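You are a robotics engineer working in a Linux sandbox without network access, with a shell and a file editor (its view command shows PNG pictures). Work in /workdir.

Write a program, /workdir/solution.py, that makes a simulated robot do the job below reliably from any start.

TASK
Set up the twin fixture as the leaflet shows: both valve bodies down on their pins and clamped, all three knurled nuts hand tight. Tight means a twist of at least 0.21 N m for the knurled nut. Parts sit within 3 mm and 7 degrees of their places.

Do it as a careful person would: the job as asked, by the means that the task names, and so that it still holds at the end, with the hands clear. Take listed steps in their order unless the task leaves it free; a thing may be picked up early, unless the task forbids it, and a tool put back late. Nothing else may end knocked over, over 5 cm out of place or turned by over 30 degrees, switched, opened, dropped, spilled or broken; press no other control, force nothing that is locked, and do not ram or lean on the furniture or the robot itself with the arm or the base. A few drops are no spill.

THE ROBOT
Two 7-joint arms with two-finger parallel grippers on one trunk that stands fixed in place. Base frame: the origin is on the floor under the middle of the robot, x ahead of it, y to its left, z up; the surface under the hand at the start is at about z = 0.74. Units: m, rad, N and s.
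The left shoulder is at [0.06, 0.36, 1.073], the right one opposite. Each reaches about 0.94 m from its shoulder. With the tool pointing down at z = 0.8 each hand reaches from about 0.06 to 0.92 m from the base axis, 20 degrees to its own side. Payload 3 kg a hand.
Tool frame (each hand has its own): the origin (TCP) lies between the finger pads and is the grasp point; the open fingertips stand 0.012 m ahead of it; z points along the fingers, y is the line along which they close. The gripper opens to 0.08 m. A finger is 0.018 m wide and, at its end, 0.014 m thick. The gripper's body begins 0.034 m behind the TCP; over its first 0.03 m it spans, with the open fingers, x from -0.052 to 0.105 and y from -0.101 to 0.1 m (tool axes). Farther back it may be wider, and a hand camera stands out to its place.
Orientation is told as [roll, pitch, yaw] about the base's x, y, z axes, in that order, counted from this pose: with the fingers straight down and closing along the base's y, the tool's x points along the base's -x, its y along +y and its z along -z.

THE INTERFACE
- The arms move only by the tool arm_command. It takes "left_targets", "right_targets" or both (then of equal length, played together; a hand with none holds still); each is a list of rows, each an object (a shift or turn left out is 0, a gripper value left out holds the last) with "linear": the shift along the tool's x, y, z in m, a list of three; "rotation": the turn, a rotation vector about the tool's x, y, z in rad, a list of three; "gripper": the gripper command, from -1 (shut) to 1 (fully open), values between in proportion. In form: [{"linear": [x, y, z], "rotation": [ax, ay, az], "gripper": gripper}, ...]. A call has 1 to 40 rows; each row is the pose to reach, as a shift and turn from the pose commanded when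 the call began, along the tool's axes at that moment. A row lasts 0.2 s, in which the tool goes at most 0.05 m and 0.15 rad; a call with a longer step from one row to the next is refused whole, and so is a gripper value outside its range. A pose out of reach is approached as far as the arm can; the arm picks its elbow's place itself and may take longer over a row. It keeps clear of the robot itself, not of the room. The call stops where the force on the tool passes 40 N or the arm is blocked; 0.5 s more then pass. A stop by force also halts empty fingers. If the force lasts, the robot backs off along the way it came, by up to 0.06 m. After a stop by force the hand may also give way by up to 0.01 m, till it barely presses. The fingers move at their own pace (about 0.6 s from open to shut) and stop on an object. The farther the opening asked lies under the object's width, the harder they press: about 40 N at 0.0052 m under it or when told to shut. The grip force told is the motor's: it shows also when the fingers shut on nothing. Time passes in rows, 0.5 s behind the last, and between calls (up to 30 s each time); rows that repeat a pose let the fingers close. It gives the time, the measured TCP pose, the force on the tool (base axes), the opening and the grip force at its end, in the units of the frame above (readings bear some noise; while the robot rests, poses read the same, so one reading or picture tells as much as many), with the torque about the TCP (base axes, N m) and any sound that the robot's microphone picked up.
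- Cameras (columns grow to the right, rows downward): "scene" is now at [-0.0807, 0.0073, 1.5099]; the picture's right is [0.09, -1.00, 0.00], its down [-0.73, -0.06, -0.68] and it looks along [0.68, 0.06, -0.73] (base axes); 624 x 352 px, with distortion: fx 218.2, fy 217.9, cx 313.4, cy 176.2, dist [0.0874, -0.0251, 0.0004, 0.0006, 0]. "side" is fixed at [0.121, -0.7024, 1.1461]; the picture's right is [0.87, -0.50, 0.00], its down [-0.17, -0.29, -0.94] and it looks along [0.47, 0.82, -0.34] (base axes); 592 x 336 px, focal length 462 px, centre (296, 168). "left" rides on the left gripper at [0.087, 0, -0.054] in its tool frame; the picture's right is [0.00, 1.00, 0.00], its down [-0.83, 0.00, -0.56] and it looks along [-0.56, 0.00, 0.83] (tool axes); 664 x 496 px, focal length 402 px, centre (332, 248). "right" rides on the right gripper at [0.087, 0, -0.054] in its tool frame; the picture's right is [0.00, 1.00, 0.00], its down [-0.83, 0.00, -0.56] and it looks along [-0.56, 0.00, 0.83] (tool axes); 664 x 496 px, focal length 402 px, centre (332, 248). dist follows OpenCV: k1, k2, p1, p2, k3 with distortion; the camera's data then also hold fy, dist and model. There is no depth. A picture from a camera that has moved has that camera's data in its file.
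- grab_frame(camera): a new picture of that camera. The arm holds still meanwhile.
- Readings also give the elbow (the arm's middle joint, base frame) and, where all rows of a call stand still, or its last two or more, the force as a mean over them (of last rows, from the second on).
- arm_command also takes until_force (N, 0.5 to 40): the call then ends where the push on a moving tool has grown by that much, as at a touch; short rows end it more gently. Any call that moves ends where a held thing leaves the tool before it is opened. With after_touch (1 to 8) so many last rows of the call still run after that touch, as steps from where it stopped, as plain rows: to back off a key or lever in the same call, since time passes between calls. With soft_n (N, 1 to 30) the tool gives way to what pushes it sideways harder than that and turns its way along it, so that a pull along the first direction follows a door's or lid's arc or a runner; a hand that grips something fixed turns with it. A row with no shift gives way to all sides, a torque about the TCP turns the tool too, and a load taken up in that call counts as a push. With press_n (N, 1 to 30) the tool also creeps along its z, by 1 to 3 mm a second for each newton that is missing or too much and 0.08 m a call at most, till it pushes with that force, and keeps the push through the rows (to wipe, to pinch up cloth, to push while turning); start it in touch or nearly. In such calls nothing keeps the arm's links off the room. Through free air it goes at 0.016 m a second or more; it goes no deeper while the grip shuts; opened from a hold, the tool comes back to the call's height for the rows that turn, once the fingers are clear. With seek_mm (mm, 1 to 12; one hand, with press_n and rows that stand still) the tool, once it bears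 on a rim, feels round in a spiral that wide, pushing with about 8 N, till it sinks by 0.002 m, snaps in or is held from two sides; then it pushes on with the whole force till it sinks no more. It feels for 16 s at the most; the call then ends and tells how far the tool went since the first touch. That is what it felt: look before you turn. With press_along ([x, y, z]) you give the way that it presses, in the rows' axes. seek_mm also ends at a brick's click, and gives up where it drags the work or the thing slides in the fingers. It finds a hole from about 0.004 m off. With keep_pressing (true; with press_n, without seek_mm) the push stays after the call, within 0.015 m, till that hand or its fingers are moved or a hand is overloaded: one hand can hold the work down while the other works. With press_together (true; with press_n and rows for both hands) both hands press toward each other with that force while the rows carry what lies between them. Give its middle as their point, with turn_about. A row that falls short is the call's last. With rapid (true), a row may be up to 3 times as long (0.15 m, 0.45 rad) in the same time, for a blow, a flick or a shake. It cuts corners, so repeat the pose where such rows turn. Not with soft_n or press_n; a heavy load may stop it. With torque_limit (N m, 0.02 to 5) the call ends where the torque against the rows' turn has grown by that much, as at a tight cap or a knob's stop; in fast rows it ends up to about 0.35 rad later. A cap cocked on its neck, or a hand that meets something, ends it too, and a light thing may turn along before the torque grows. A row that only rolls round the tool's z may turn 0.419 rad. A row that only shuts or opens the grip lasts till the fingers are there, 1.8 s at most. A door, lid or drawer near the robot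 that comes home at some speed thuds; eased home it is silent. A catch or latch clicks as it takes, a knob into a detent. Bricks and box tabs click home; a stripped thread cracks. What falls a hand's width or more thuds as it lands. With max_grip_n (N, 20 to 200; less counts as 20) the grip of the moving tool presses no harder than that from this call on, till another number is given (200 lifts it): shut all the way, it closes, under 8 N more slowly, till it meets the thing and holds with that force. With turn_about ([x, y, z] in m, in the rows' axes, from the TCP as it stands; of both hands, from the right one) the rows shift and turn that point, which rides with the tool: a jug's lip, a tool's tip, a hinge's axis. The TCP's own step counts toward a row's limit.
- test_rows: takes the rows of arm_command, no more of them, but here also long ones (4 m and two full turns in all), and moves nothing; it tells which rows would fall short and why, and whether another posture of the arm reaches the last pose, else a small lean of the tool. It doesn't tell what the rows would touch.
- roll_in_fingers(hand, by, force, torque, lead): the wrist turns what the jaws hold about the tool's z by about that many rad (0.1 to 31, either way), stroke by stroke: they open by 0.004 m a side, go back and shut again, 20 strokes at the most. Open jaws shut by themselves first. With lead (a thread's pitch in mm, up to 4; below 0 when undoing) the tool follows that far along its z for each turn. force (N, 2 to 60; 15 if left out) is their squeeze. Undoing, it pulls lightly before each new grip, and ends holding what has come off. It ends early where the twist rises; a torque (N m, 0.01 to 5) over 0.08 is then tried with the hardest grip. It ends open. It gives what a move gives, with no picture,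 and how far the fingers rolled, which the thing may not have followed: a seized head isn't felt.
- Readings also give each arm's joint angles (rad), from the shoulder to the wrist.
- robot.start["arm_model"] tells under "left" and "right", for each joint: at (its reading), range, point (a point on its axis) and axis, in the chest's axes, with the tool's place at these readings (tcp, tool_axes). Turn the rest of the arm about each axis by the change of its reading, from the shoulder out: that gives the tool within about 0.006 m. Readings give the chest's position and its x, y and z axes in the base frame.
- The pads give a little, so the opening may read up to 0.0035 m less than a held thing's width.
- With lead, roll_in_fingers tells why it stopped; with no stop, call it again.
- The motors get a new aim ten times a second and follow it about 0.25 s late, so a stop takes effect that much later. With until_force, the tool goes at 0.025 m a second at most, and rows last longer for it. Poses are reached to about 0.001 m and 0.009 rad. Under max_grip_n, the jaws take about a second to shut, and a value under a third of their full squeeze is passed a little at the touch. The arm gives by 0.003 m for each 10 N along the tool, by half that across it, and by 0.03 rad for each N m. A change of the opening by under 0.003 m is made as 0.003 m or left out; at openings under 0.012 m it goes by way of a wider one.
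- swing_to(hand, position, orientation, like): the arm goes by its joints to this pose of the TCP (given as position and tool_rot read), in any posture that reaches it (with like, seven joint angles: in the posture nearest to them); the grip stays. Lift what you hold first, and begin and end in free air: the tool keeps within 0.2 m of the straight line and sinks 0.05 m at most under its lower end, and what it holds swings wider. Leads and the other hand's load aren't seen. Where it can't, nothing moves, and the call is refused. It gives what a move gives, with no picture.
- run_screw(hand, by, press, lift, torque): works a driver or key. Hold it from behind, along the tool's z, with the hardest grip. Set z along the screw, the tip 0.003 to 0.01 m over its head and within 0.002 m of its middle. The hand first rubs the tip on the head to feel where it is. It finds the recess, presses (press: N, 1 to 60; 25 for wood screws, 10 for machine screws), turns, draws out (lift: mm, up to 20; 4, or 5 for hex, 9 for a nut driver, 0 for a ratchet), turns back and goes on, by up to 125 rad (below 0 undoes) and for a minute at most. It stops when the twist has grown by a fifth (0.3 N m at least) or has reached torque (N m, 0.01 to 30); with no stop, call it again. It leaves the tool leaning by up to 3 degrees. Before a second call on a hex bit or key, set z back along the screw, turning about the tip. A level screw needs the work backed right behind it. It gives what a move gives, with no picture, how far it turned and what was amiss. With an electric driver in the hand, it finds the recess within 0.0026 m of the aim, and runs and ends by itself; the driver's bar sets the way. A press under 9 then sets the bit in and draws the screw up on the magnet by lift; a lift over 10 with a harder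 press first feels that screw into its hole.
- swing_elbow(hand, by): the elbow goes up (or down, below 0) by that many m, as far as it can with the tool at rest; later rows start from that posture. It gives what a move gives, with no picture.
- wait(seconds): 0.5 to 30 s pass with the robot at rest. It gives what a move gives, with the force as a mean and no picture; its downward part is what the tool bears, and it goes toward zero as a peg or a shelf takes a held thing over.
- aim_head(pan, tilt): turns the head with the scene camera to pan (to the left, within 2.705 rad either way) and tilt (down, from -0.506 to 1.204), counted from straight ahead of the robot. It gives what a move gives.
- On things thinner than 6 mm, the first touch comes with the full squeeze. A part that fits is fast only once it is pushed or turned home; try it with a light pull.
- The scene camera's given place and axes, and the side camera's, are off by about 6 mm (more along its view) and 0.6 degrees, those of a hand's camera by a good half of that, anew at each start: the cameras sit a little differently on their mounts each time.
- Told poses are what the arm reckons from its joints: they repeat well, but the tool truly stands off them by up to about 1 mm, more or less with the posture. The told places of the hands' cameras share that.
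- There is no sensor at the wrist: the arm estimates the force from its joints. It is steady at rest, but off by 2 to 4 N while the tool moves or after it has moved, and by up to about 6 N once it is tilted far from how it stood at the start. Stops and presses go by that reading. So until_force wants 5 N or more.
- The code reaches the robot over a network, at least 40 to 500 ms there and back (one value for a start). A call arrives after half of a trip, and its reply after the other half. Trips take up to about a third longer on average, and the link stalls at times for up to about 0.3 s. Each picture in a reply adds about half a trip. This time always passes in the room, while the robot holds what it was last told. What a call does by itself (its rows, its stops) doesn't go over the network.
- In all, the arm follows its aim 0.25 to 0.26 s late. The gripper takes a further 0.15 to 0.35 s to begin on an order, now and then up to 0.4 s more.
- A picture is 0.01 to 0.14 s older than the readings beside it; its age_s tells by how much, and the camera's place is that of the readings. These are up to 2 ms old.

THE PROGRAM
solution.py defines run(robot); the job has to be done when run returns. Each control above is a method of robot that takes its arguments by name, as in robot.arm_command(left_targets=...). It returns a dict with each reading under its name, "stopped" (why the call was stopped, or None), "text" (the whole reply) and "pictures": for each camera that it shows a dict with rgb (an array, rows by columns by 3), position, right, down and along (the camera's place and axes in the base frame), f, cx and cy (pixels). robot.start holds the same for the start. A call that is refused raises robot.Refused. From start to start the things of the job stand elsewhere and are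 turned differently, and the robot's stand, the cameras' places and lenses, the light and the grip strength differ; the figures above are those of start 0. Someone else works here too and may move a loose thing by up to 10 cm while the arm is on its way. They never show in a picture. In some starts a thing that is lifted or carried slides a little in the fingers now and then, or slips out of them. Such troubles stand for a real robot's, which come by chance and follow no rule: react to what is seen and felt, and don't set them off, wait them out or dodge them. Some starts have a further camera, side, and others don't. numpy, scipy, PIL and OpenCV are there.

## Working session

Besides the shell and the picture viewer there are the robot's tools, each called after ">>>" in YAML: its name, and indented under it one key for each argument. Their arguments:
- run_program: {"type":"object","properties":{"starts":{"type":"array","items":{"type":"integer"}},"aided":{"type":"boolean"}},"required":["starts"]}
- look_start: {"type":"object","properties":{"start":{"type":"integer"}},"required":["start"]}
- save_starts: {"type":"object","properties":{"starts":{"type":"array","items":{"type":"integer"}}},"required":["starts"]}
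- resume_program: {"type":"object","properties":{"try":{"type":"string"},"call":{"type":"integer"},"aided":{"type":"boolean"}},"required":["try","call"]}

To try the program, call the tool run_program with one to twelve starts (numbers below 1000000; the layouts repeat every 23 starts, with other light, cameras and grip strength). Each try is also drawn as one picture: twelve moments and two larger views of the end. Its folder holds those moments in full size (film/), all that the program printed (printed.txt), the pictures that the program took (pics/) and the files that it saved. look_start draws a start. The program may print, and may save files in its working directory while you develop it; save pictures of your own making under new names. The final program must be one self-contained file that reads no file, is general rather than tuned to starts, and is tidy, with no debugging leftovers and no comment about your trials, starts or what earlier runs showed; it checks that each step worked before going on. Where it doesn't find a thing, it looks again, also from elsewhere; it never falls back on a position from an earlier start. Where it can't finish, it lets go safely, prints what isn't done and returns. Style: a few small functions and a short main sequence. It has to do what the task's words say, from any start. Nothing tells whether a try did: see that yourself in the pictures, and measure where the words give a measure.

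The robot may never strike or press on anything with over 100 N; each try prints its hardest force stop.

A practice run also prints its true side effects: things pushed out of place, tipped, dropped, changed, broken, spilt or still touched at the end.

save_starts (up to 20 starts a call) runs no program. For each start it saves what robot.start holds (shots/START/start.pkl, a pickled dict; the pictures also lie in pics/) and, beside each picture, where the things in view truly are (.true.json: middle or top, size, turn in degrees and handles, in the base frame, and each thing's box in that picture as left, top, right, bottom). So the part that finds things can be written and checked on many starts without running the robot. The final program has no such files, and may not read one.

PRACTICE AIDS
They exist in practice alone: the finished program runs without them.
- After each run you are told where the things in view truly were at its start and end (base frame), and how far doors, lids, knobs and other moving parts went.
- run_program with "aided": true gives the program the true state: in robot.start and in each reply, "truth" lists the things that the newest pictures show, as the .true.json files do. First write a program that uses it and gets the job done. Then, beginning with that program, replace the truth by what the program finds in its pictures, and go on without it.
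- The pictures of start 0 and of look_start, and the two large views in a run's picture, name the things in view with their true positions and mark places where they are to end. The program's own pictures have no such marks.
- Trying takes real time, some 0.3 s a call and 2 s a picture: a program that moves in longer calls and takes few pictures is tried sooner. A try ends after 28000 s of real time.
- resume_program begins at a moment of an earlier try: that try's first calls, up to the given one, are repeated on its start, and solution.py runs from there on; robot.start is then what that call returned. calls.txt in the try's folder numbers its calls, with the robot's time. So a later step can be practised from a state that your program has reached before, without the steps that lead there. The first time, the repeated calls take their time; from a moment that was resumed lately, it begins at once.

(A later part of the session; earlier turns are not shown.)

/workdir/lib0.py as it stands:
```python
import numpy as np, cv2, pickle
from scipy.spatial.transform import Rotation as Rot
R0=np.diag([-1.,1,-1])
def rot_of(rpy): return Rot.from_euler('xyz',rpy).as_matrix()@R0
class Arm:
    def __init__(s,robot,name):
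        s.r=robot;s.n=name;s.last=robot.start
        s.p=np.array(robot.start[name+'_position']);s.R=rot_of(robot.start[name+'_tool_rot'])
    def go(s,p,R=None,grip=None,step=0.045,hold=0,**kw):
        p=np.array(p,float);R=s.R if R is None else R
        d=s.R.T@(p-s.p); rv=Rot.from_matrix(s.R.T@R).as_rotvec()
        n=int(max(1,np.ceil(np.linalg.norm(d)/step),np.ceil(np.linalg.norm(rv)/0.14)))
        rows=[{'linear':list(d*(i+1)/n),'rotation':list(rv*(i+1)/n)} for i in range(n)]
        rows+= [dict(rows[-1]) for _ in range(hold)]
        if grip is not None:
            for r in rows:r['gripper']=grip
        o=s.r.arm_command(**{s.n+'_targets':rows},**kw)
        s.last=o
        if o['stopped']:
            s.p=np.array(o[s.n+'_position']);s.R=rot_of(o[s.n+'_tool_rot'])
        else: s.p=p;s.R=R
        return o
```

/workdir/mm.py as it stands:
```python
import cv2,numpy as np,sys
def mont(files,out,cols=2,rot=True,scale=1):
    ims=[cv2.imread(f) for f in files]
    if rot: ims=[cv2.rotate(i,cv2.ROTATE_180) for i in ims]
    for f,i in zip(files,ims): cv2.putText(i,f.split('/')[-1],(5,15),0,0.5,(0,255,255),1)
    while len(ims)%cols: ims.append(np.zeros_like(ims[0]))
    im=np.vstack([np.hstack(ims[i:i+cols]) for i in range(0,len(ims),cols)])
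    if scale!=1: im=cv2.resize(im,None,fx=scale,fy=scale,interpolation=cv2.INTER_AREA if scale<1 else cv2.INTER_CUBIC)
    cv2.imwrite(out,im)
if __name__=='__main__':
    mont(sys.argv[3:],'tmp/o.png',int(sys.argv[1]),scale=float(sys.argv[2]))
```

View /workdir/tmp/o1.png

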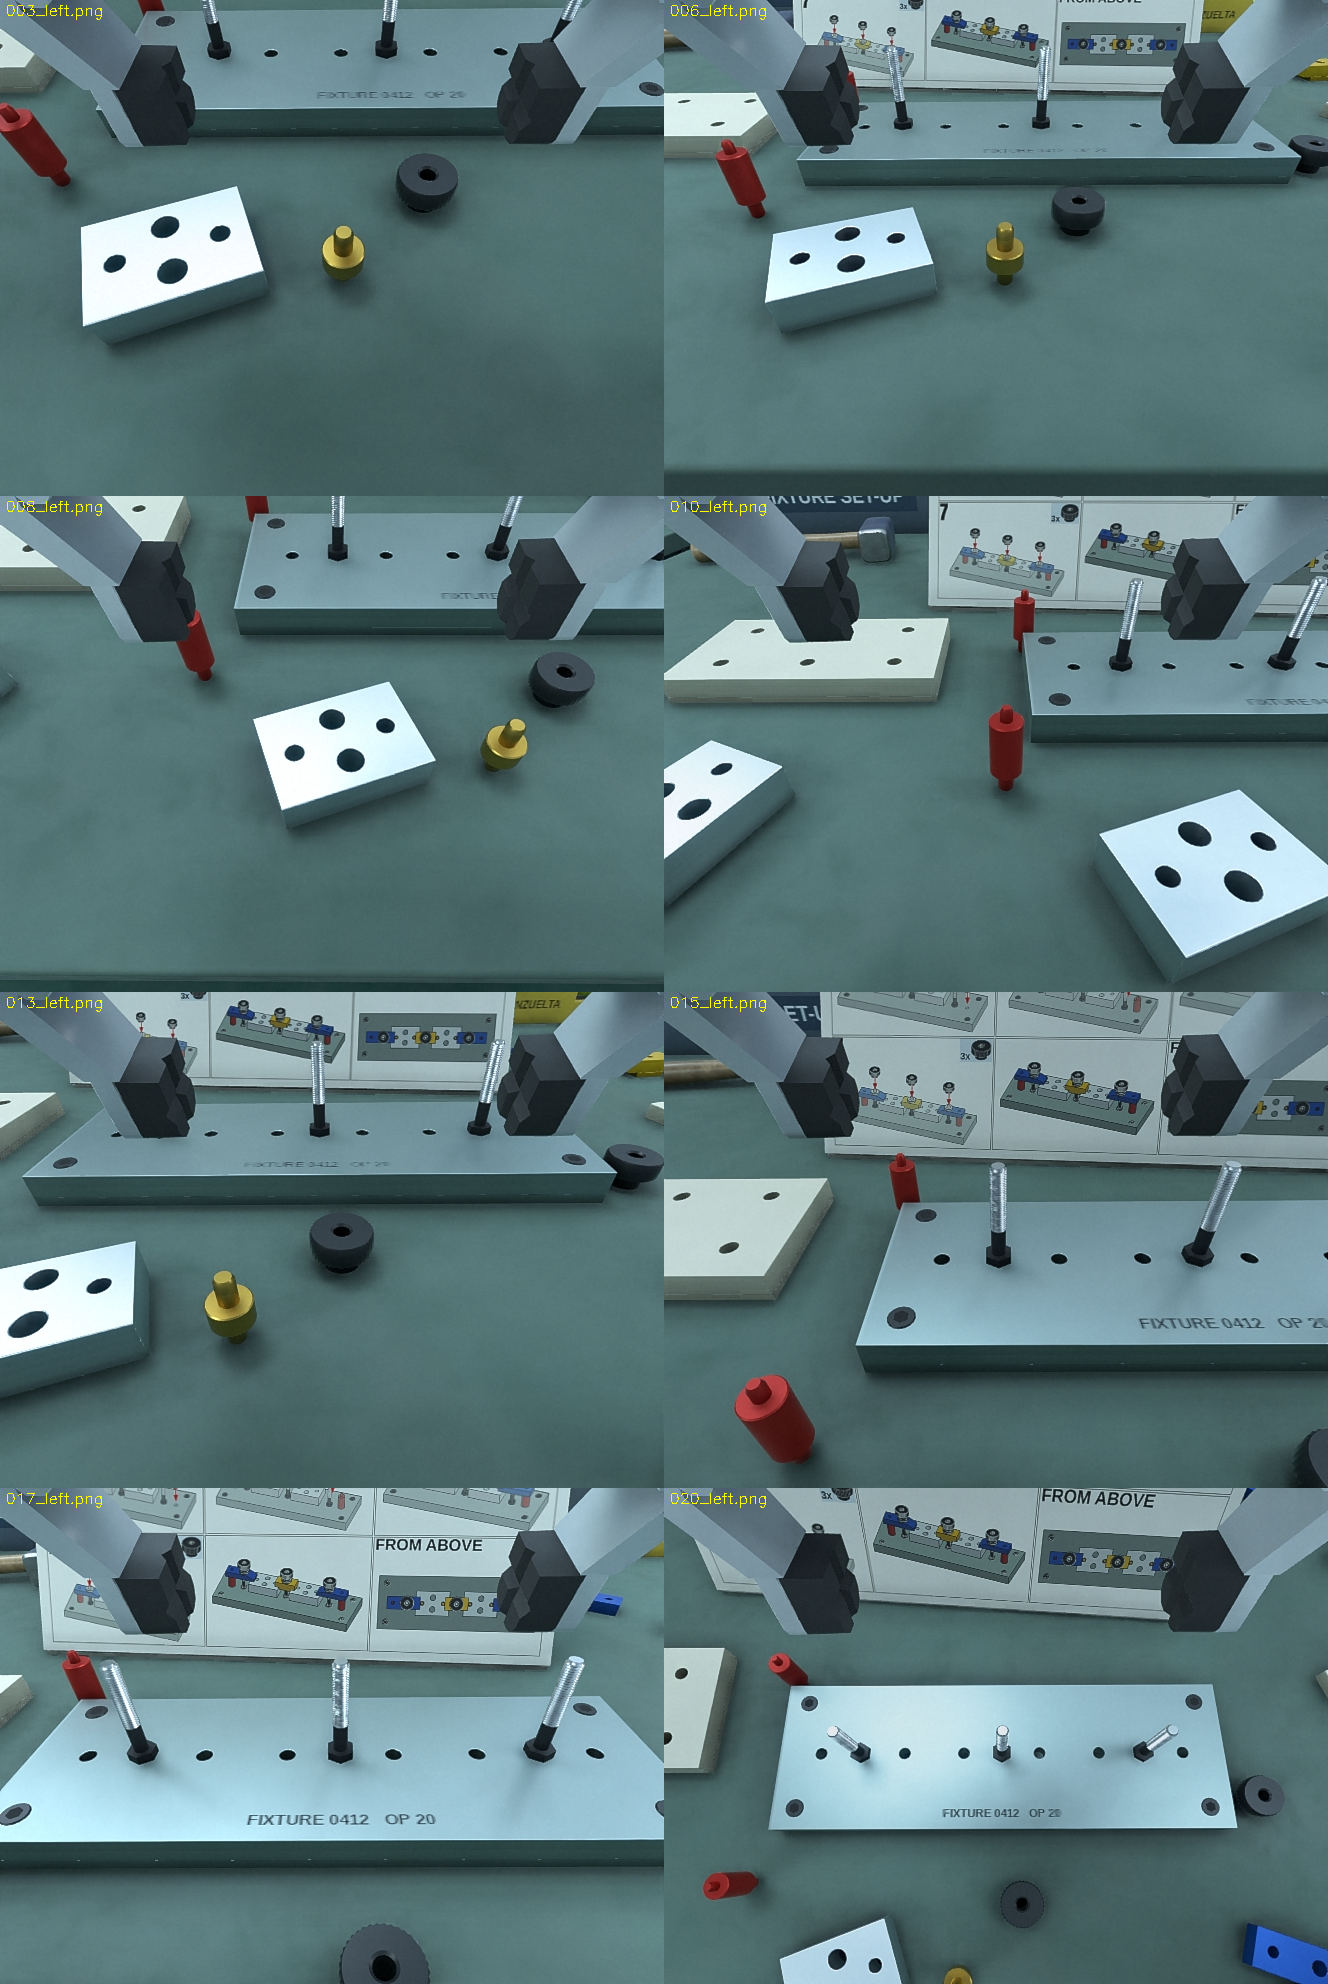

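View /workdir/tmp/o.png

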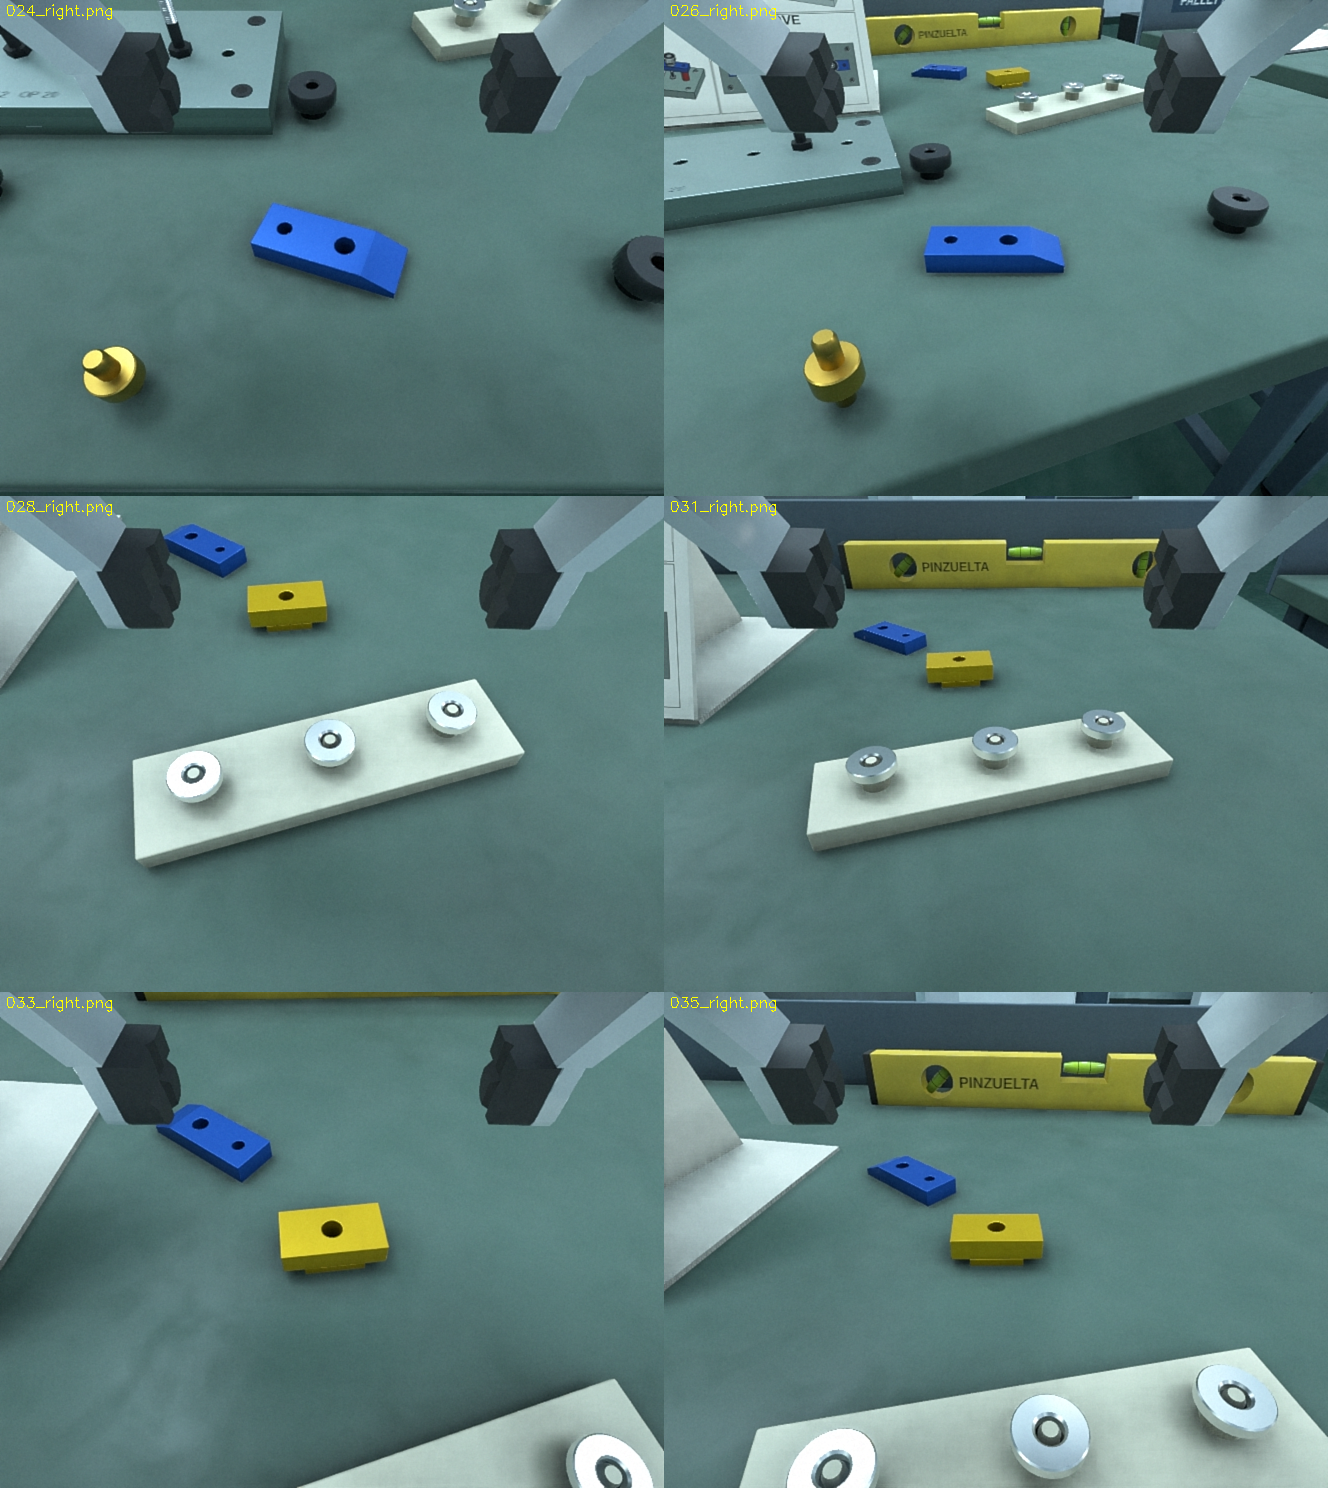

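```bash
cd /workdir; cat lib0.py > solution.py; cat >> solution.py <<'E'
def view(A,robot,target,dist,pit,yaw=0,roll=0):
    R=rot_of([roll,pit,yaw])
    along=R@np.array([-0.5628,0,0.8266])
    cam=np.array(target)-along*dist
    p=cam-R@np.array([0.087,0,-0.054])
    o=A.go(p,R,hold=2)
    if o['stopped']:print(o['stopped'])
    f=robot.grab_frame(camera=A.n)
    LOG.append((A.n,{k:v for k,v in o.items() if k!='pictures'},f['pictures'][A.n]))
    print(A.n,p.round(4),o[A.n+'_position'],o[A.n+'_tool_rot'])
LOG=[]
def run(robot):
    L=Arm(robot,'left');Rr=Arm(robot,'right')
    Rr.go([0.40,-0.40,1.05])
    c=[0.635,0.1,0.76]
    for d,pit,yaw in ((0.28,0.3,0),(0.25,0,0),(0.25,0,0.7),(0.26,0.1,1.5),(0.25,0,-0.7),(0.26,0.1,-1.5),(0.3,0,-2.2),(0.26,-0.4,0),(0.4,0.1,0)):
        view(L,robot,c,d,pit,yaw)
    L.go([0.40,0.45,1.05],rot_of([0,0,0]))
    for d,pit,yaw in ((0.28,0.3,0),(0.25,0,0),(0.25,0,0.7),(0.26,0.1,1.5),(0.25,0,-0.7),(0.26,0.1,-1.5),(0.26,-0.4,0),(0.4,0.1,0)):
        view(Rr,robot,c,d,pit,yaw)
    pickle.dump(LOG,open('cal.pkl','wb'))
    LOG.clear()
    Rr.go([0.45,-0.25,1.05],rot_of([0,0,0]))
    L.go([0.5,0.15,1.0],rot_of([0,0,0]))
    view(Rr,robot,[0.5,0.15,1.03],0.38,-0.95,1.57)
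    L.go([0.5,0.15,1.0],rot_of([0,0,1.57]))
    view(Rr,robot,[0.5,0.15,1.03],0.38,-0.95,1.57)
    L.go([0.5,0.15,1.0],rot_of([0,0,1.57]),grip=-0.6,hold=6)
    view(Rr,robot,[0.5,0.15,1.0],0.27,-0.95,1.57)
    robot.grab_frame(camera='left')
    L.go([0.5,0.15,1.0],rot_of([0,0,0]))
    view(Rr,robot,[0.5,0.15,1.0],0.27,-0.95,1.57)
    pickle.dump(LOG,open('hand.pkl','wb'))
E
```

```text
(no output)
```

>>> run_program:
  starts: [0]

```text
start 0: the program ran to its end; ended at 74 s after 50 calls; force stops 0; side effects: none; picture: runs/006_start0/film.png
truly, at the start (base frame, m): locating pin middle [0.449, 0.426, 0.757], turned -53.0 degrees; locating pin middle [0.574, 0.574, 0.757], turned -28.0 degrees; locating pin middle [0.435, -0.022, 0.757], turned 67.0 degrees; locating pin middle [0.49, 0.129, 0.757], turned 22.0 degrees; heel post middle [0.549, 0.28, 0.764], turned 95.0 degrees; valve body middle [0.522, 0.422, 0.75], turned 156.0 degrees; strap clamp middle [0.901, -0.158, 0.746], turned 54.0 degrees; heel post middle [0.704, 0.264, 0.764], turned 153.0 degrees; valve body middle [0.492, 0.203, 0.75], turned 110.0 degrees; strap clamp middle [0.498, -0.101, 0.746], turned -109.0 degrees; bridge clamp middle [0.827, -0.228, 0.748], turned -83.0 degrees; thick washer middle [0.695, -0.198, 0.763], turned -73.0 degrees; thick washer middle [0.712, -0.256, 0.763], turned -73.0 degrees; thick washer middle [0.729, -0.313, 0.763], turned -73.0 degrees; knurled nut middle [0.536, 0.087, 0.749], turned 170.0 degrees; knurled nut middle [0.483, -0.243, 0.749], turned 94.0 degrees
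truly, at the end (base frame, m): locating pin middle [0.449, 0.426, 0.757], turned -53.0 degrees; locating pin middle [0.574, 0.574, 0.757], turned -28.0 degrees; locating pin middle [0.435, -0.022, 0.757], turned 67.0 degrees; locating pin middle [0.49, 0.129, 0.757], turned 22.0 degrees; heel post middle [0.549, 0.28, 0.764], turned 95.0 degrees; valve body middle [0.522, 0.422, 0.75], turned 156.0 degrees; strap clamp middle [0.901, -0.158, 0.746], turned 54.0 degrees; heel post middle [0.704, 0.264, 0.764], turned 153.0 degrees; valve body middle [0.492, 0.203, 0.75], turned 110.0 degrees; strap clamp middle [0.498, -0.101, 0.746], turned -109.0 degrees; bridge clamp middle [0.827, -0.228, 0.748], turned -83.0 degrees; thick washer middle [0.695, -0.198, 0.763], turned -73.0 degrees; thick washer middle [0.712, -0.256, 0.763], turned -73.0 degrees; thick washer middle [0.729, -0.313, 0.763], turned -73.0 degrees; knurled nut middle [0.536, 0.087, 0.749], turned 170.0 degrees; knurled nut middle [0.483, -0.243, 0.749], turned 94.0 degrees
left [0.62   0.1    0.9504] [0.6199, 0.0999, 0.9504] [0.0, 0.298, 0.0]
left [0.5813 0.1    0.9126] [0.5813, 0.0999, 0.9131] [0.0, 0.002, 0.002]
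left [0.5939 0.0654 0.9126] [0.5931, 0.0649, 0.9128] [0.0, 0.002, 0.703]
left [0.632  0.0571 0.926 ] [0.6315, 0.0569, 0.9265] [0.004, 0.099, 1.502]
left [0.5939 0.1346 0.9126] [0.5939, 0.1345, 0.9125] [0.0, 0.002, -0.698]
left [0.632  0.1429 0.926 ] [0.632, 0.1426, 0.9261] [-0.003, 0.099, -1.501]
left [0.6832 0.1662 0.954 ] [0.6825, 0.1662, 0.9536] [0.0, 0.005, -2.199]
left [0.5177 0.1    0.8851] [0.5177, 0.0998, 0.8849] [-0.004, -0.398, 0.0]
left [0.5252 0.1    1.049 ] [0.5247, 0.1002, 1.0487] [-0.002, 0.101, 0.0]
right [0.62   0.1    0.9504] [0.6199, 0.1, 0.9501] [0.0, 0.302, 0.0]
right [0.5813 0.1    0.9126] [0.5814, 0.1005, 0.9126] [0.0, 0.005, -0.004]
right [0.5939 0.0654 0.9126] [0.5936, 0.0652, 0.9123] [0.0, 0.002, 0.701]
right [0.632  0.0571 0.926 ] [0.6322, 0.0574, 0.9259] [0.004, 0.098, 1.499]
right [0.5939 0.1346 0.9126] [0.5939, 0.1347, 0.912] [-0.004, 0.004, -0.7]
right [0.632  0.1429 0.926 ] [0.6317, 0.143, 0.9257] [0.0, 0.096, -1.501]
right [0.5177 0.1    0.8851] [0.5177, 0.1001, 0.8846] [-0.001, -0.398, 0.002]
right [0.5252 0.1    1.049 ] [0.5248, 0.1, 1.0489] [0.005, 0.101, 0.004]
right [ 0.4998 -0.1354  1.0781] [0.5001, -0.1349, 1.0774] [0.004, -0.955, 1.567]
right [ 0.4998 -0.1354  1.0781] [0.5001, -0.135, 1.0773] [0.004, -0.953, 1.565]
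right [ 0.4999 -0.0254  1.0456] [0.5, -0.0251, 1.0454] [0.004, -0.953, 1.565]
right [ 0.4999 -0.0254  1.0456] [0.5001, -0.0252, 1.0454] [0.004, -0.953, 1.565]
```

```bash
cd /workdir; ls runs/006*/ runs/006*/pics | grep -v json | tr '\n' ' '; python3 mm.py 2 1 $(ls runs/006_start0/pics/*.png | tail -5)
```

```text
runs/006_start0/: cal.pkl calls.txt film film.png hand.pkl pics printed.txt solution.py  runs/006_start0/pics: 000_left.png 000_right.png 000_scene.png 000_side.png 003_left.png 006_left.png 008_left.png 010_left.png 013_left.png 015_left.png 017_left.png 020_left.png 022_left.png 026_right.png 028_right.png 030_right.png 033_right.png 035_right.png 038_right.png 040_right.png 043_right.png 048_right.png 052_right.png 056_right.png 057_left.png 060_right.png 
```

View /workdir/tmp/o.png

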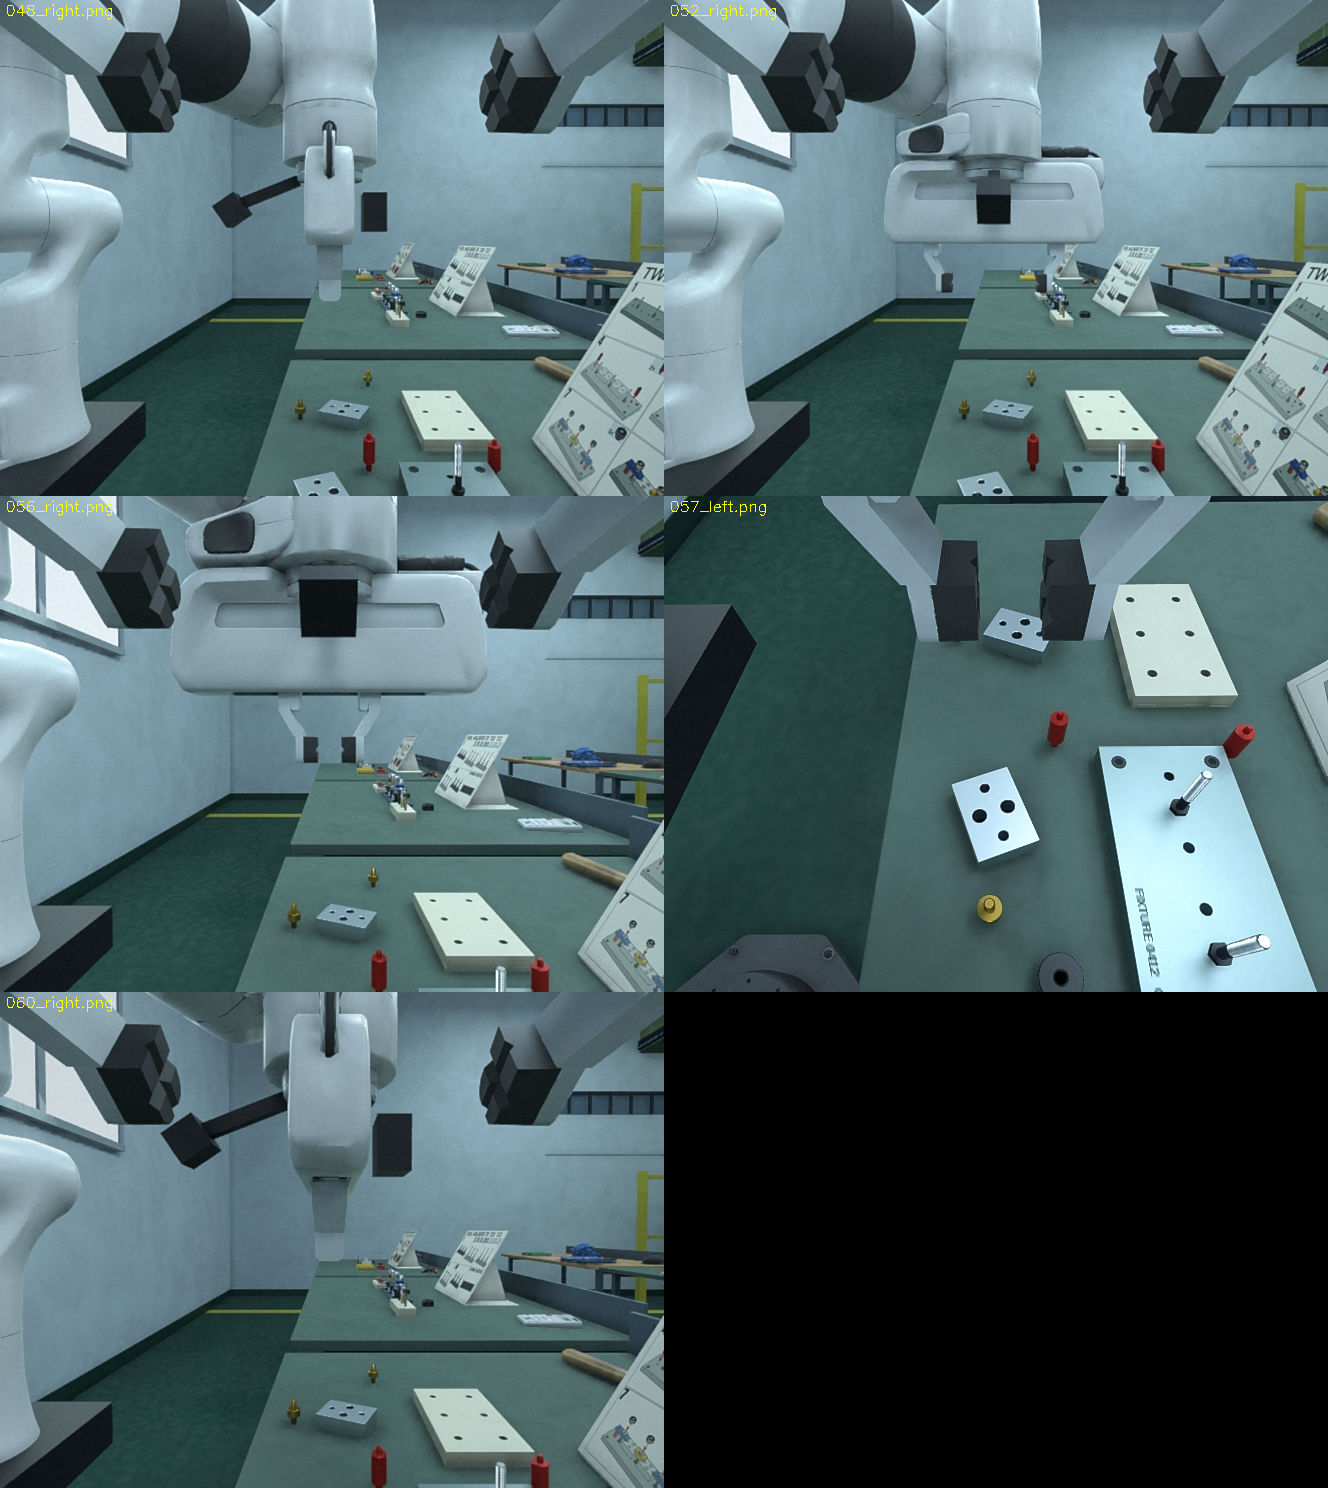

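```bash
cd /workdir; cat > ba0.py <<'E'
import pickle,numpy as np,cv2
from scipy.optimize import least_squares
from scipy.spatial.transform import Rotation as Rot
def cam(pic,e=np.zeros(6)):
    C=np.array([pic['right'],pic['down'],pic['along']]).T
    u,_,vt=np.linalg.svd(C);C=u@vt
    return np.array(pic['position'])+C@e[:3], C@Rot.from_rotvec(e[3:6]).as_matrix()
def proj(pic,X,e=np.zeros(6)):
    p,C=cam(pic,e);q=(np.atleast_2d(X)-p)@C
    f=pic['f']*(1+(e[6] if len(e)>6 else 0))
    return q[:,:2]/q[:,2:]*f+[pic['cx']-.5,pic['cy']-.5]
def onz(pic,uv,z,e=np.zeros(6)):
    p,C=cam(pic,e);uv=np.atleast_2d(uv)
    d=np.c_[(uv-[pic['cx']-.5,pic['cy']-.5])/pic['f'],np.ones(len(uv))]@C.T
    return p+d*((z-p[2])/d[:,2:])
def spots(rgb):
    g=rgb.astype(np.float32).mean(2)
    bg=cv2.morphologyEx(g,cv2.MORPH_CLOSE,cv2.getStructuringElement(cv2.MORPH_ELLIPSE,(31,31)))
    m=(g<0.62*bg).astype(np.uint8);out=[]
    for c in cv2.findContours(m,cv2.RETR_EXTERNAL,cv2.CHAIN_APPROX_NONE)[0]:
        if len(c)<10:continue
        (x,y),(a,b),t=cv2.fitEllipse(c);A=cv2.contourArea(c)
        if A>0.9*np.pi*a*b/4 and max(a,b)<40 and min(a,b)>3:out.append((x,y,a+1,b+1))
    return np.array(out)
if __name__=='__main__':
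    L=pickle.load(open('runs/006_start0/cal.pkl','rb'))
    print(L[0][2]['position'],L[0][2]['along'])
    n,o,pic=L[0];s=spots(pic['rgb']);P=onz(pic,s[:,:2],0.76)
    print(np.c_[P,s].round(4))
E
python3 ba0.py; python3 - <<'E'
import cv2,numpy as np
def c(f,x0,y0,x1,y1):
    i=cv2.rotate(cv2.imread('/workdir/runs/006_start0/pics/'+f),cv2.ROTATE_180)[y0:y1,x0:x1]
    i=(255*(i/255.)**0.55).astype(np.uint8)
    return cv2.resize(i,(600,480),interpolation=cv2.INTER_CUBIC)
cv2.imwrite('/workdir/tmp/o.png',np.vstack([np.hstack([c('056_right.png',60,20,210,140),c('056_right.png',270,185,390,281)]),np.hstack([c('057_left.png',240,15,440,175),c('060_right.png',265,180,395,284)])]))
E
```

```text
[0.5532 0.0995 1.0271] [ 2.944e-01 -1.000e-04 -9.557e-01]
[[ 8.410000e-01  1.613000e-01  7.600000e-01  4.043907e+02  4.794532e+02
   4.339100e+00  6.640700e+00]
 [ 8.449000e-01  2.574000e-01  7.600000e-01  5.171922e+02  4.831793e+02
   1.148960e+01  1.513350e+01]
 [ 8.356000e-01  1.206000e-01  7.600000e-01  3.563907e+02  4.744532e+02
   4.339100e+00  6.640700e+00]
 [ 8.371000e-01  4.960000e-02  7.600000e-01  2.723404e+02  4.758260e+02
   6.336000e+00  8.582100e+00]
 [ 7.011000e-01  3.433000e-01  7.600000e-01  6.591641e+02  3.318880e+02
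   1.009380e+01  1.286230e+01]
 [ 6.774000e-01 -5.340000e-02  7.600000e-01  1.211089e+02  3.025138e+02
   1.578440e+01  1.843930e+01]
 [ 6.759000e-01  2.411000e-01  7.600000e-01  5.266819e+02  3.007985e+02
   1.547710e+01  1.842340e+01]
 [ 6.366000e-01  1.223000e-01  7.600000e-01  3.642515e+02  2.491068e+02
   1.173970e+01  1.282500e+01]
 [ 6.369000e-01  6.670000e-02  7.600000e-01  2.844246e+02  2.494246e+02
   1.201180e+01  1.237520e+01]
 [ 6.370000e-01  2.280000e-02  7.600000e-01  2.215322e+02  2.494721e+02
   1.181700e+01  1.272390e+01]
 [ 6.372000e-01 -3.920000e-02  7.600000e-01  1.325833e+02  2.497839e+02
   1.126890e+01  1.310730e+01]
 [ 6.362000e-01  2.270000e-01  7.600000e-01  5.146142e+02  2.485759e+02
   1.148960e+01  1.314960e+01]
 [ 6.364000e-01  1.659000e-01  7.600000e-01  4.267508e+02  2.488670e+02
   1.151650e+01  1.287500e+01]
 [ 6.057000e-01 -9.350000e-02  7.600000e-01  4.525480e+01  2.050752e+02
   1.282230e+01  1.642930e+01]
 [ 5.974000e-01 -5.360000e-02  7.600000e-01  1.024958e+02  1.929530e+02
   1.778530e+01  2.123910e+01]
 [ 5.966000e-01  2.410000e-01  7.600000e-01  5.435347e+02  1.919316e+02
   1.761100e+01  2.076840e+01]
 [ 5.930000e-01  9.780000e-02  7.600000e-01  3.290000e+02  1.865000e+02
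   5.445300e+00  8.831800e+00]
 [ 5.931000e-01  7.230000e-02  7.600000e-01  2.907140e+02  1.865933e+02
   8.425400e+00  8.509300e+00]
 [ 5.930000e-01  5.530000e-02  7.600000e-01  2.650922e+02  1.864870e+02
   5.390600e+00  8.958900e+00]
 [ 5.333000e-01  8.140000e-02  7.600000e-01  3.024744e+02  9.023320e+01
   1.381490e+01  1.730190e+01]
 [ 5.046000e-01 -7.890000e-02  7.600000e-01  3.436320e+01  3.899670e+01
   1.156490e+01  1.430070e+01]
 [ 5.011000e-01  2.000000e-01  7.600000e-01  4.998842e+02  3.275690e+01
   1.986980e+01  2.284720e+01]
 [ 4.975000e-01  1.756000e-01  7.600000e-01  4.596182e+02  2.586960e+01
   1.445120e+01  1.662460e+01]]
```

View /workdir/tmp/o.png

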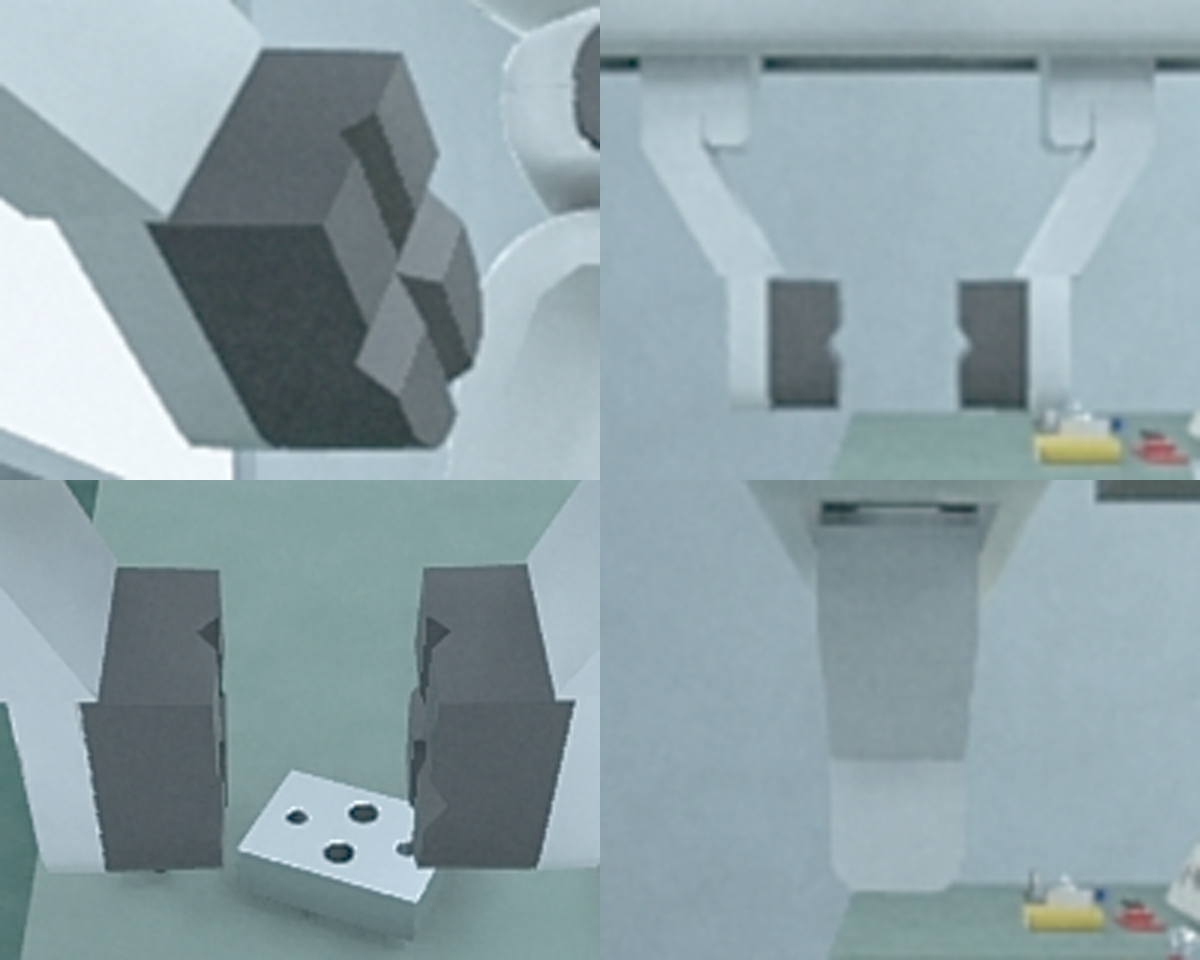

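```bash
cd /workdir; cat > ba1.py <<'E'
from ba0 import *
np.set_printoptions(suppress=True,linewidth=160,precision=4)
from scipy.ndimage import map_coordinates
def refine(rgb,s):
    g=cv2.GaussianBlur(rgb.astype(np.float32).mean(2),(0,0),0.6)
    x,y,a,b=s;t=np.linspace(0,2*np.pi,40,endpoint=False)
    r=np.linspace(0.25*min(a,b),0.5*max(a,b)+3,80)
    X=x+np.cos(t)[:,None]*r;Y=y+np.sin(t)[:,None]*r
    v=map_coordinates(g,[Y,X],order=3,mode='nearest');d=np.gradient(v,axis=1)
    k=d.argmax(1);P=np.c_[X[range(40),k],Y[range(40),k]].astype(np.float32)
    (x,y),(a,b),_=cv2.fitEllipse(P);return x,y,a,b
L=pickle.load(open('runs/006_start0/cal.pkl','rb'))
ys=np.array([-.134,-.072,-.028,.028,.072,.134])
X0=np.array([[0.6365,0.0943+y,0.76] for y in ys]+[[0.6365+a,0.0943+b,0.76] for a in(-.04,.04) for b in (-.148,.148)])
E={}
for arm in('left','right'):
    obs=[]
    for n,o,pic in L:
        if n!=arm:continue
        s=spots(pic['rgb']);P=onz(pic,s[:,:2],0.76)
        for i,x in enumerate(X0):
            d=np.linalg.norm(P-x,axis=1)
            if d.min()<0.009:obs.append((pic,i,refine(pic['rgb'],s[d.argmin()])))
    def res(v):
        X=v[7:].reshape(-1,3)
        return np.concatenate([proj(p,X[i],v[:7])[0]-s[:2] for p,i,s in obs]+[[v[6]*1e4]])
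    r=least_squares(res,np.r_[np.zeros(7),X0.ravel()],loss='soft_l1',f_scale=0.3,x_scale=1e-3)
    print(arm,len(obs),r.x[:7]*1000,np.median(abs(r.fun)),np.std(r.fun));X=r.x[7:].reshape(-1,3);print(X.mean(0));print(((X-X.mean(0))*1000).round(2).T)
    print('diam',np.median([max(s[2:])*((X[i]-cam(p,r.x[:6])[0])@cam(p,r.x[:6])[1][:,2])/p['f'] for p,i,s in obs if i<6]),np.median([max(s[2:])*((X[i]-cam(p,r.x[:6])[0])@cam(p,r.x[:6])[1][:,2])/p['f'] for p,i,s in obs if i>=6]))
    f=r.fun[:-1].reshape(-1,2)
    for n,o,pic in L:
        if n==arm:
            m=[p is pic for p,_,_ in obs];print(sum(m),f[m].mean(0).round(2),f[m].std(0).round(2))
    E[arm]=r.x[:6]
pickle.dump(E,open('tmp/E0.pkl','wb'))
E
python3 ba1.py
```

```text
left 65 [ 2.5682  4.1734 -0.601   1.638   8.7133 -0.2052  0.0001] 0.08122094631971777 0.10992187644298294
[0.6408 0.0996 0.7599]
[[   0.44    0.23    0.1    -0.11   -0.28   -0.37  -39.53  -40.53   40.5    39.54]
 [-134.1   -72.08  -28.07   27.96   71.99  134.18 -148.28  148.08 -147.96  148.28]
 [   0.12   -0.     -0.12   -0.16   -0.24   -0.55    0.56   -0.16    0.6    -0.04]]
diam 0.00864969900435707 0.013774042146890443
10 [0.08 0.14] [0.05 0.05]
9 [-0.05  0.04] [0.06 0.07]
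10 [ 0.04 -0.2 ] [0.02 0.06]
4 [-0.09  0.1 ] [0.06 0.05]
10 [-0.03 -0.06] [0.06 0.05]
2 [ 0.01 -0.13] [0.02 0.01]
0 [nan nan] [nan nan]
10 [0.01 0.14] [0.11 0.06]
10 [-0.02 -0.08] [0.06 0.03]
right 71 [-0.8426  1.0797 -1.4788  3.4754  1.5694  0.1189 -0.0006] 0.10311494616234995 0.18992153951423255
[0.6393 0.0994 0.7602]
[[  -0.37   -0.17   -0.12    0.11    0.19    0.36  -40.29  -39.7    39.68   40.31]
 [-133.82  -71.94  -27.97   27.96   71.97  133.98 -147.89  147.96 -148.02  147.78]
 [  -0.08   -0.14   -0.1    -0.22   -0.2    -0.22    0.14    0.33    0.17    0.32]]
diam 0.008372453739518965 0.013463969820775972
10 [-0.17 -0.33] [0.08 0.06]
10 [ 0.14 -0.02] [0.18 0.06]
10 [-0.02  0.26] [0.05 0.1 ]
6 [-0.05 -0.09] [0.06 0.09]
10 [-0.    0.22] [0.04 0.2 ]
5 [-0.08 -0.01] [0.08 0.11]
10 [ 0.09 -0.25] [0.08 0.11]
10 [0.06 0.14] [0.03 0.04]/workdir/ba1.py:33: RuntimeWarning: Mean of empty slice.
  m=[p is pic for p,_,_ in obs];print(sum(m),f[m].mean(0).round(2),f[m].std(0).round(2))
numpy/_core/_methods.py:136: RuntimeWarning: invalid value encountered in divide
  ret = um.true_divide(
numpy/_core/_methods.py:222: RuntimeWarning: Degrees of freedom <= 0 for slice
  ret = _var(a, axis=axis, dtype=dtype, out=out, ddof=ddof,
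numpy/_core/_methods.py:180: RuntimeWarning: invalid value encountered in divide
  arrmean = um.true_divide(arrmean, div, out=arrmean,
numpy/_core/_methods.py:211: RuntimeWarning: invalid value encountered in divide
  ret = um.true_divide(
```

```bash
cd /workdir; cat > meas.py <<'E'
from ba0 import *
import json,glob
np.set_printoptions(suppress=True,linewidth=160,precision=2)
E=pickle.load(open('tmp/E0.pkl','rb'))
def load(f):
    p=json.load(open(f+'.json'));p['rgb']=cv2.imread(f+'.png')[...,::-1].copy();p['e']=E[f.split('_')[-1]];return p
def ring(r,z,x=0,y=0,n=36):
    t=np.arange(n)*2*np.pi/n;return np.c_[x+r*np.cos(t),y+r*np.sin(t),np.full(n,z)]
def lathe(*pr):return np.vstack([ring(r,z) for r,z in pr])
def block(x0,x1,w,z0,z1):return np.array([[x,y,z] for x in(x0,x1) for y in(-w/2,w/2) for z in(z0,z1)])
def world(P,v):return P@Rot.from_euler('z',v[3],degrees=True).as_matrix().T*1e-3+np.array(v[:3])*1e-3
def outline(pic,pieces,marks,v):
    U=[proj(pic,world(P,v),pic['e']) for P in pieces+marks];H=[cv2.convexHull(u.astype(np.float32),returnPoints=False).ravel() for u in U]
    out=[]
    for k,(u,h) in enumerate(zip(U,H)):
        for a,b in zip(h,np.roll(h,-1)):
            d=u[b]-u[a];l=np.linalg.norm(d);n=max(1,int(l/2))
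            for t in (np.arange(n)+.5)/n:
                q=u[a]+t*d
                if k<len(pieces) and any(j!=k and cv2.pointPolygonTest(U[j][H[j]].astype(np.float32),tuple(q),True)>-1 for j in range(len(pieces))):continue
                out.append((k,a,b,t,*q,d[1]/l,-d[0]/l))
    return np.array(out)
def edges(pic,S,reach):
    im=cv2.GaussianBlur(pic['rgb'].astype(np.float32),(0,0),0.6);s=np.arange(-reach,reach+.01,.125)
    Q=S[:,None,4:6]+s[None,:,None]*S[:,None,6:8]
    from scipy.ndimage import map_coordinates as mc
    v=np.stack([mc(im[...,c],[Q[...,1],Q[...,0]],order=3,mode='nearest') for c in range(3)],-1)
    g=np.linalg.norm(np.gradient(v,axis=1),axis=2)*8;k=g.argmax(1)
    return Q[range(len(S)),k],(g.max(1)>6)&(k>0)&(k<len(s)-1)
def fit(pics,model,v0,free,name,reaches=(6,4,3,2,2)):
    v=np.array(v0,float)
    for reach in reaches:
        D=[]
        for p in pics:
            S=outline(p,*model(v[4:]),v);Q,ok=edges(p,S,reach);D.append((p,S[ok],Q[ok]))
        def res(x):
            w=v.copy();w[free]=x;a,b=model(w[4:]);A=a+b;off=np.cumsum([0]+[len(P) for P in A]);W=world(np.vstack(A),w);R=[]
            for p,S,Q in D:
                u=proj(p,W,p['e']);o=off[S[:,0].astype(int)];q=u[o+S[:,1].astype(int)]*(1-S[:,3:4])+u[o+S[:,2].astype(int)]*S[:,3:4]
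                R.append(((q-Q)*S[:,6:8]).sum(1))
            return np.concatenate(R+[0.02*(x-np.array(v0)[free])])
        r=least_squares(res,v[free],loss='cauchy',f_scale=0.4);v[free]=r.x
    print(name,v,'med',np.median(abs(r.fun)).round(2))
    T=[]
    for p in pics[:4]:
        S=outline(p,*model(v[4:]),v);c=(S[:,4:6].max(0)+S[:,4:6].min(0))/2;h=int(np.ptp(S[:,4:6],axis=0).max()/2+8);k=330/(2*h)
        M=np.array([[-k,0,165+k*c[0]],[0,-k,165+k*c[1]]]);im=cv2.warpAffine(p['rgb'],M,(330,330),flags=cv2.INTER_CUBIC)
        for q in S[:,4:6]@M[:,:2].T+M[:,2]:cv2.circle(im,tuple(q.round().astype(int)),1,(255,0,255),-1)
        T.append(im)
    while len(T)<4:T.append(T[0]*0)
    TILES.append(np.hstack(T));return v
TILES=[]
if __name__=='__main__':
    def P(*n):return [load(glob.glob(f'runs/005_start0/pics/{i:03d}_*.json')[0][:-5]) for i in n]
    pin=lambda s:([lathe((s[0]/2-s[6],0),(s[0]/2,s[7]),(s[0]/2,s[2])),lathe((s[1]/2,s[2]),(s[1]/2,s[3])),lathe((s[4]/2,s[3]),(s[4]/2,s[5]-s[9]),(s[4]/2-s[8],s[5]))],[])
    fit(P(3,6,8,13),pin,[490.5,129,740,0,8,18,11,21,8,34,1,2,1,2],[0,1]+list(range(4,14)),'pin')
    post=lambda s:([lathe((s[0]/2-1,0),(s[0]/2,2),(s[0]/2,s[2])),lathe((s[1]/2,s[2]),(s[1]/2,s[3])),lathe((s[4]/2,s[3]),(s[4]/2,s[5]-s[7]),(s[4]/2-s[6],s[5]))],[])
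    fit(P(10,15,6,20),post,[549.5,280,740,0,8,16,11,41,7,49,1,2],[0,1]+list(range(4,12)),'post')
    nut=lambda s:([lathe((s[0]/2,0),(s[0]/2,s[2])),lathe((s[1]/2,s[2]),(s[1]/2,s[3]))],[ring(s[4]/2,s[3])])
    fit(P(3,6,8,13),nut,[536.5,87,740,0,18,30,8,19,9],[0,1]+list(range(4,9)),'nut')
    body=lambda s:([block(-s[0]/2,s[0]/2,s[1],s[2],s[2])],[ring(s[3]/2,s[2],x) for x in(-s[4],s[4])]+[ring(s[5]/2,s[2],0,y) for y in(-s[6],s[6])])
    fit(P(3,6,8,10),body,[492.5,203,740,110,70,50,20,9,22,13,12],[0,1,3]+list(range(4,11)),'body')
    strap=lambda s:([np.array([[x,y,z] for y in(-s[1]/2,s[1]/2) for x,z in((-s[0]/2,0),(-s[0]/2,s[2]),(s[3],s[2]),(s[0]/2,s[4]),(s[0]/2,0))])],[ring(s[5]/2,s[2],s[6]),ring(s[7]/2,s[2],s[8])])
    fit(P(24,26),strap,[498,-101,740,-109,70,26,12,18,4,10,7,8,-24],[0,1,3]+list(range(4,13)),'strap')
    bridge=lambda s:([block(-s[0]/2,s[0]/2,s[1],s[3],s[2]),block(-s[4]/2,s[4]/2,s[6],0,s[3])],[ring(s[5]/2,s[2])])
    fit(P(28,33,35),bridge,[827,-228,740,-83,48,26,17,5,28,10,26],[0,1,3]+list(range(4,11)),'bridge')
    cv2.imwrite('tmp/o.png',np.vstack(TILES)[...,::-1]);TILES.clear()
    wash=lambda s:([lathe((s[0]/2,0),(s[0]/2,s[1]))],[ring(s[2]/2,s[1])])
    fit(P(28,31,35),wash,[712,-256,761,0,23,5,9],[0,1,2,4,5,6],'washer')
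    stud=lambda s:([lathe((s[0]/2,s[2]),(s[0]/2,s[1]-1),(s[0]/2-1,s[1])),lathe((s[3]/2,0),(s[3]/2,s[2]))],[])
    fit(P(13,17,15,6),stud,[640.8,99.6,760,0,8,58,6,14],[0,1,4,5,6,7],'stud')
    fit(P(17,15,6,20),stud,[640.5,203.6,760,0,8,58,6,14],[0,1,4,5,6,7],'stud')
    cv2.imwrite('tmp/o1.png',np.vstack(TILES)[...,::-1])
E
python3 meas.py
```

```text
pin [490.8  128.37 740.     0.     7.64  17.7   11.91  21.27   8.04  34.29   0.73   1.01   1.28   2.5 ] med 0.25
post [549.57 279.39 740.     0.     7.78  15.44  12.14  41.68   5.84  48.84   0.89   2.06] med 0.33
nut [537.18  86.53 740.     0.    18.2   29.55   8.95  18.     7.75] med 0.25
body [492.9  202.23 740.   110.45  69.78  49.79  19.81   8.63  22.    12.07  11.99] med 0.25
strap [ 497.71 -101.09  740.   -109.23   69.64   25.22   12.18   19.03    5.36    9.45    6.96    6.92  -22.99] med 0.24
bridge [ 825.89 -228.73  740.    -83.33   47.47   25.63   17.54    5.77   28.35    9.43   23.64] med 0.24
washer [ 711.44 -256.02  761.29    0.     22.73    4.17    8.72] med 0.25
stud [640.82  99.67 760.     0.     7.3   58.77   5.57  13.1 ] med 0.37
stud [640.38 203.54 760.     0.     6.24  57.77   5.37  13.28] med 0.59
```

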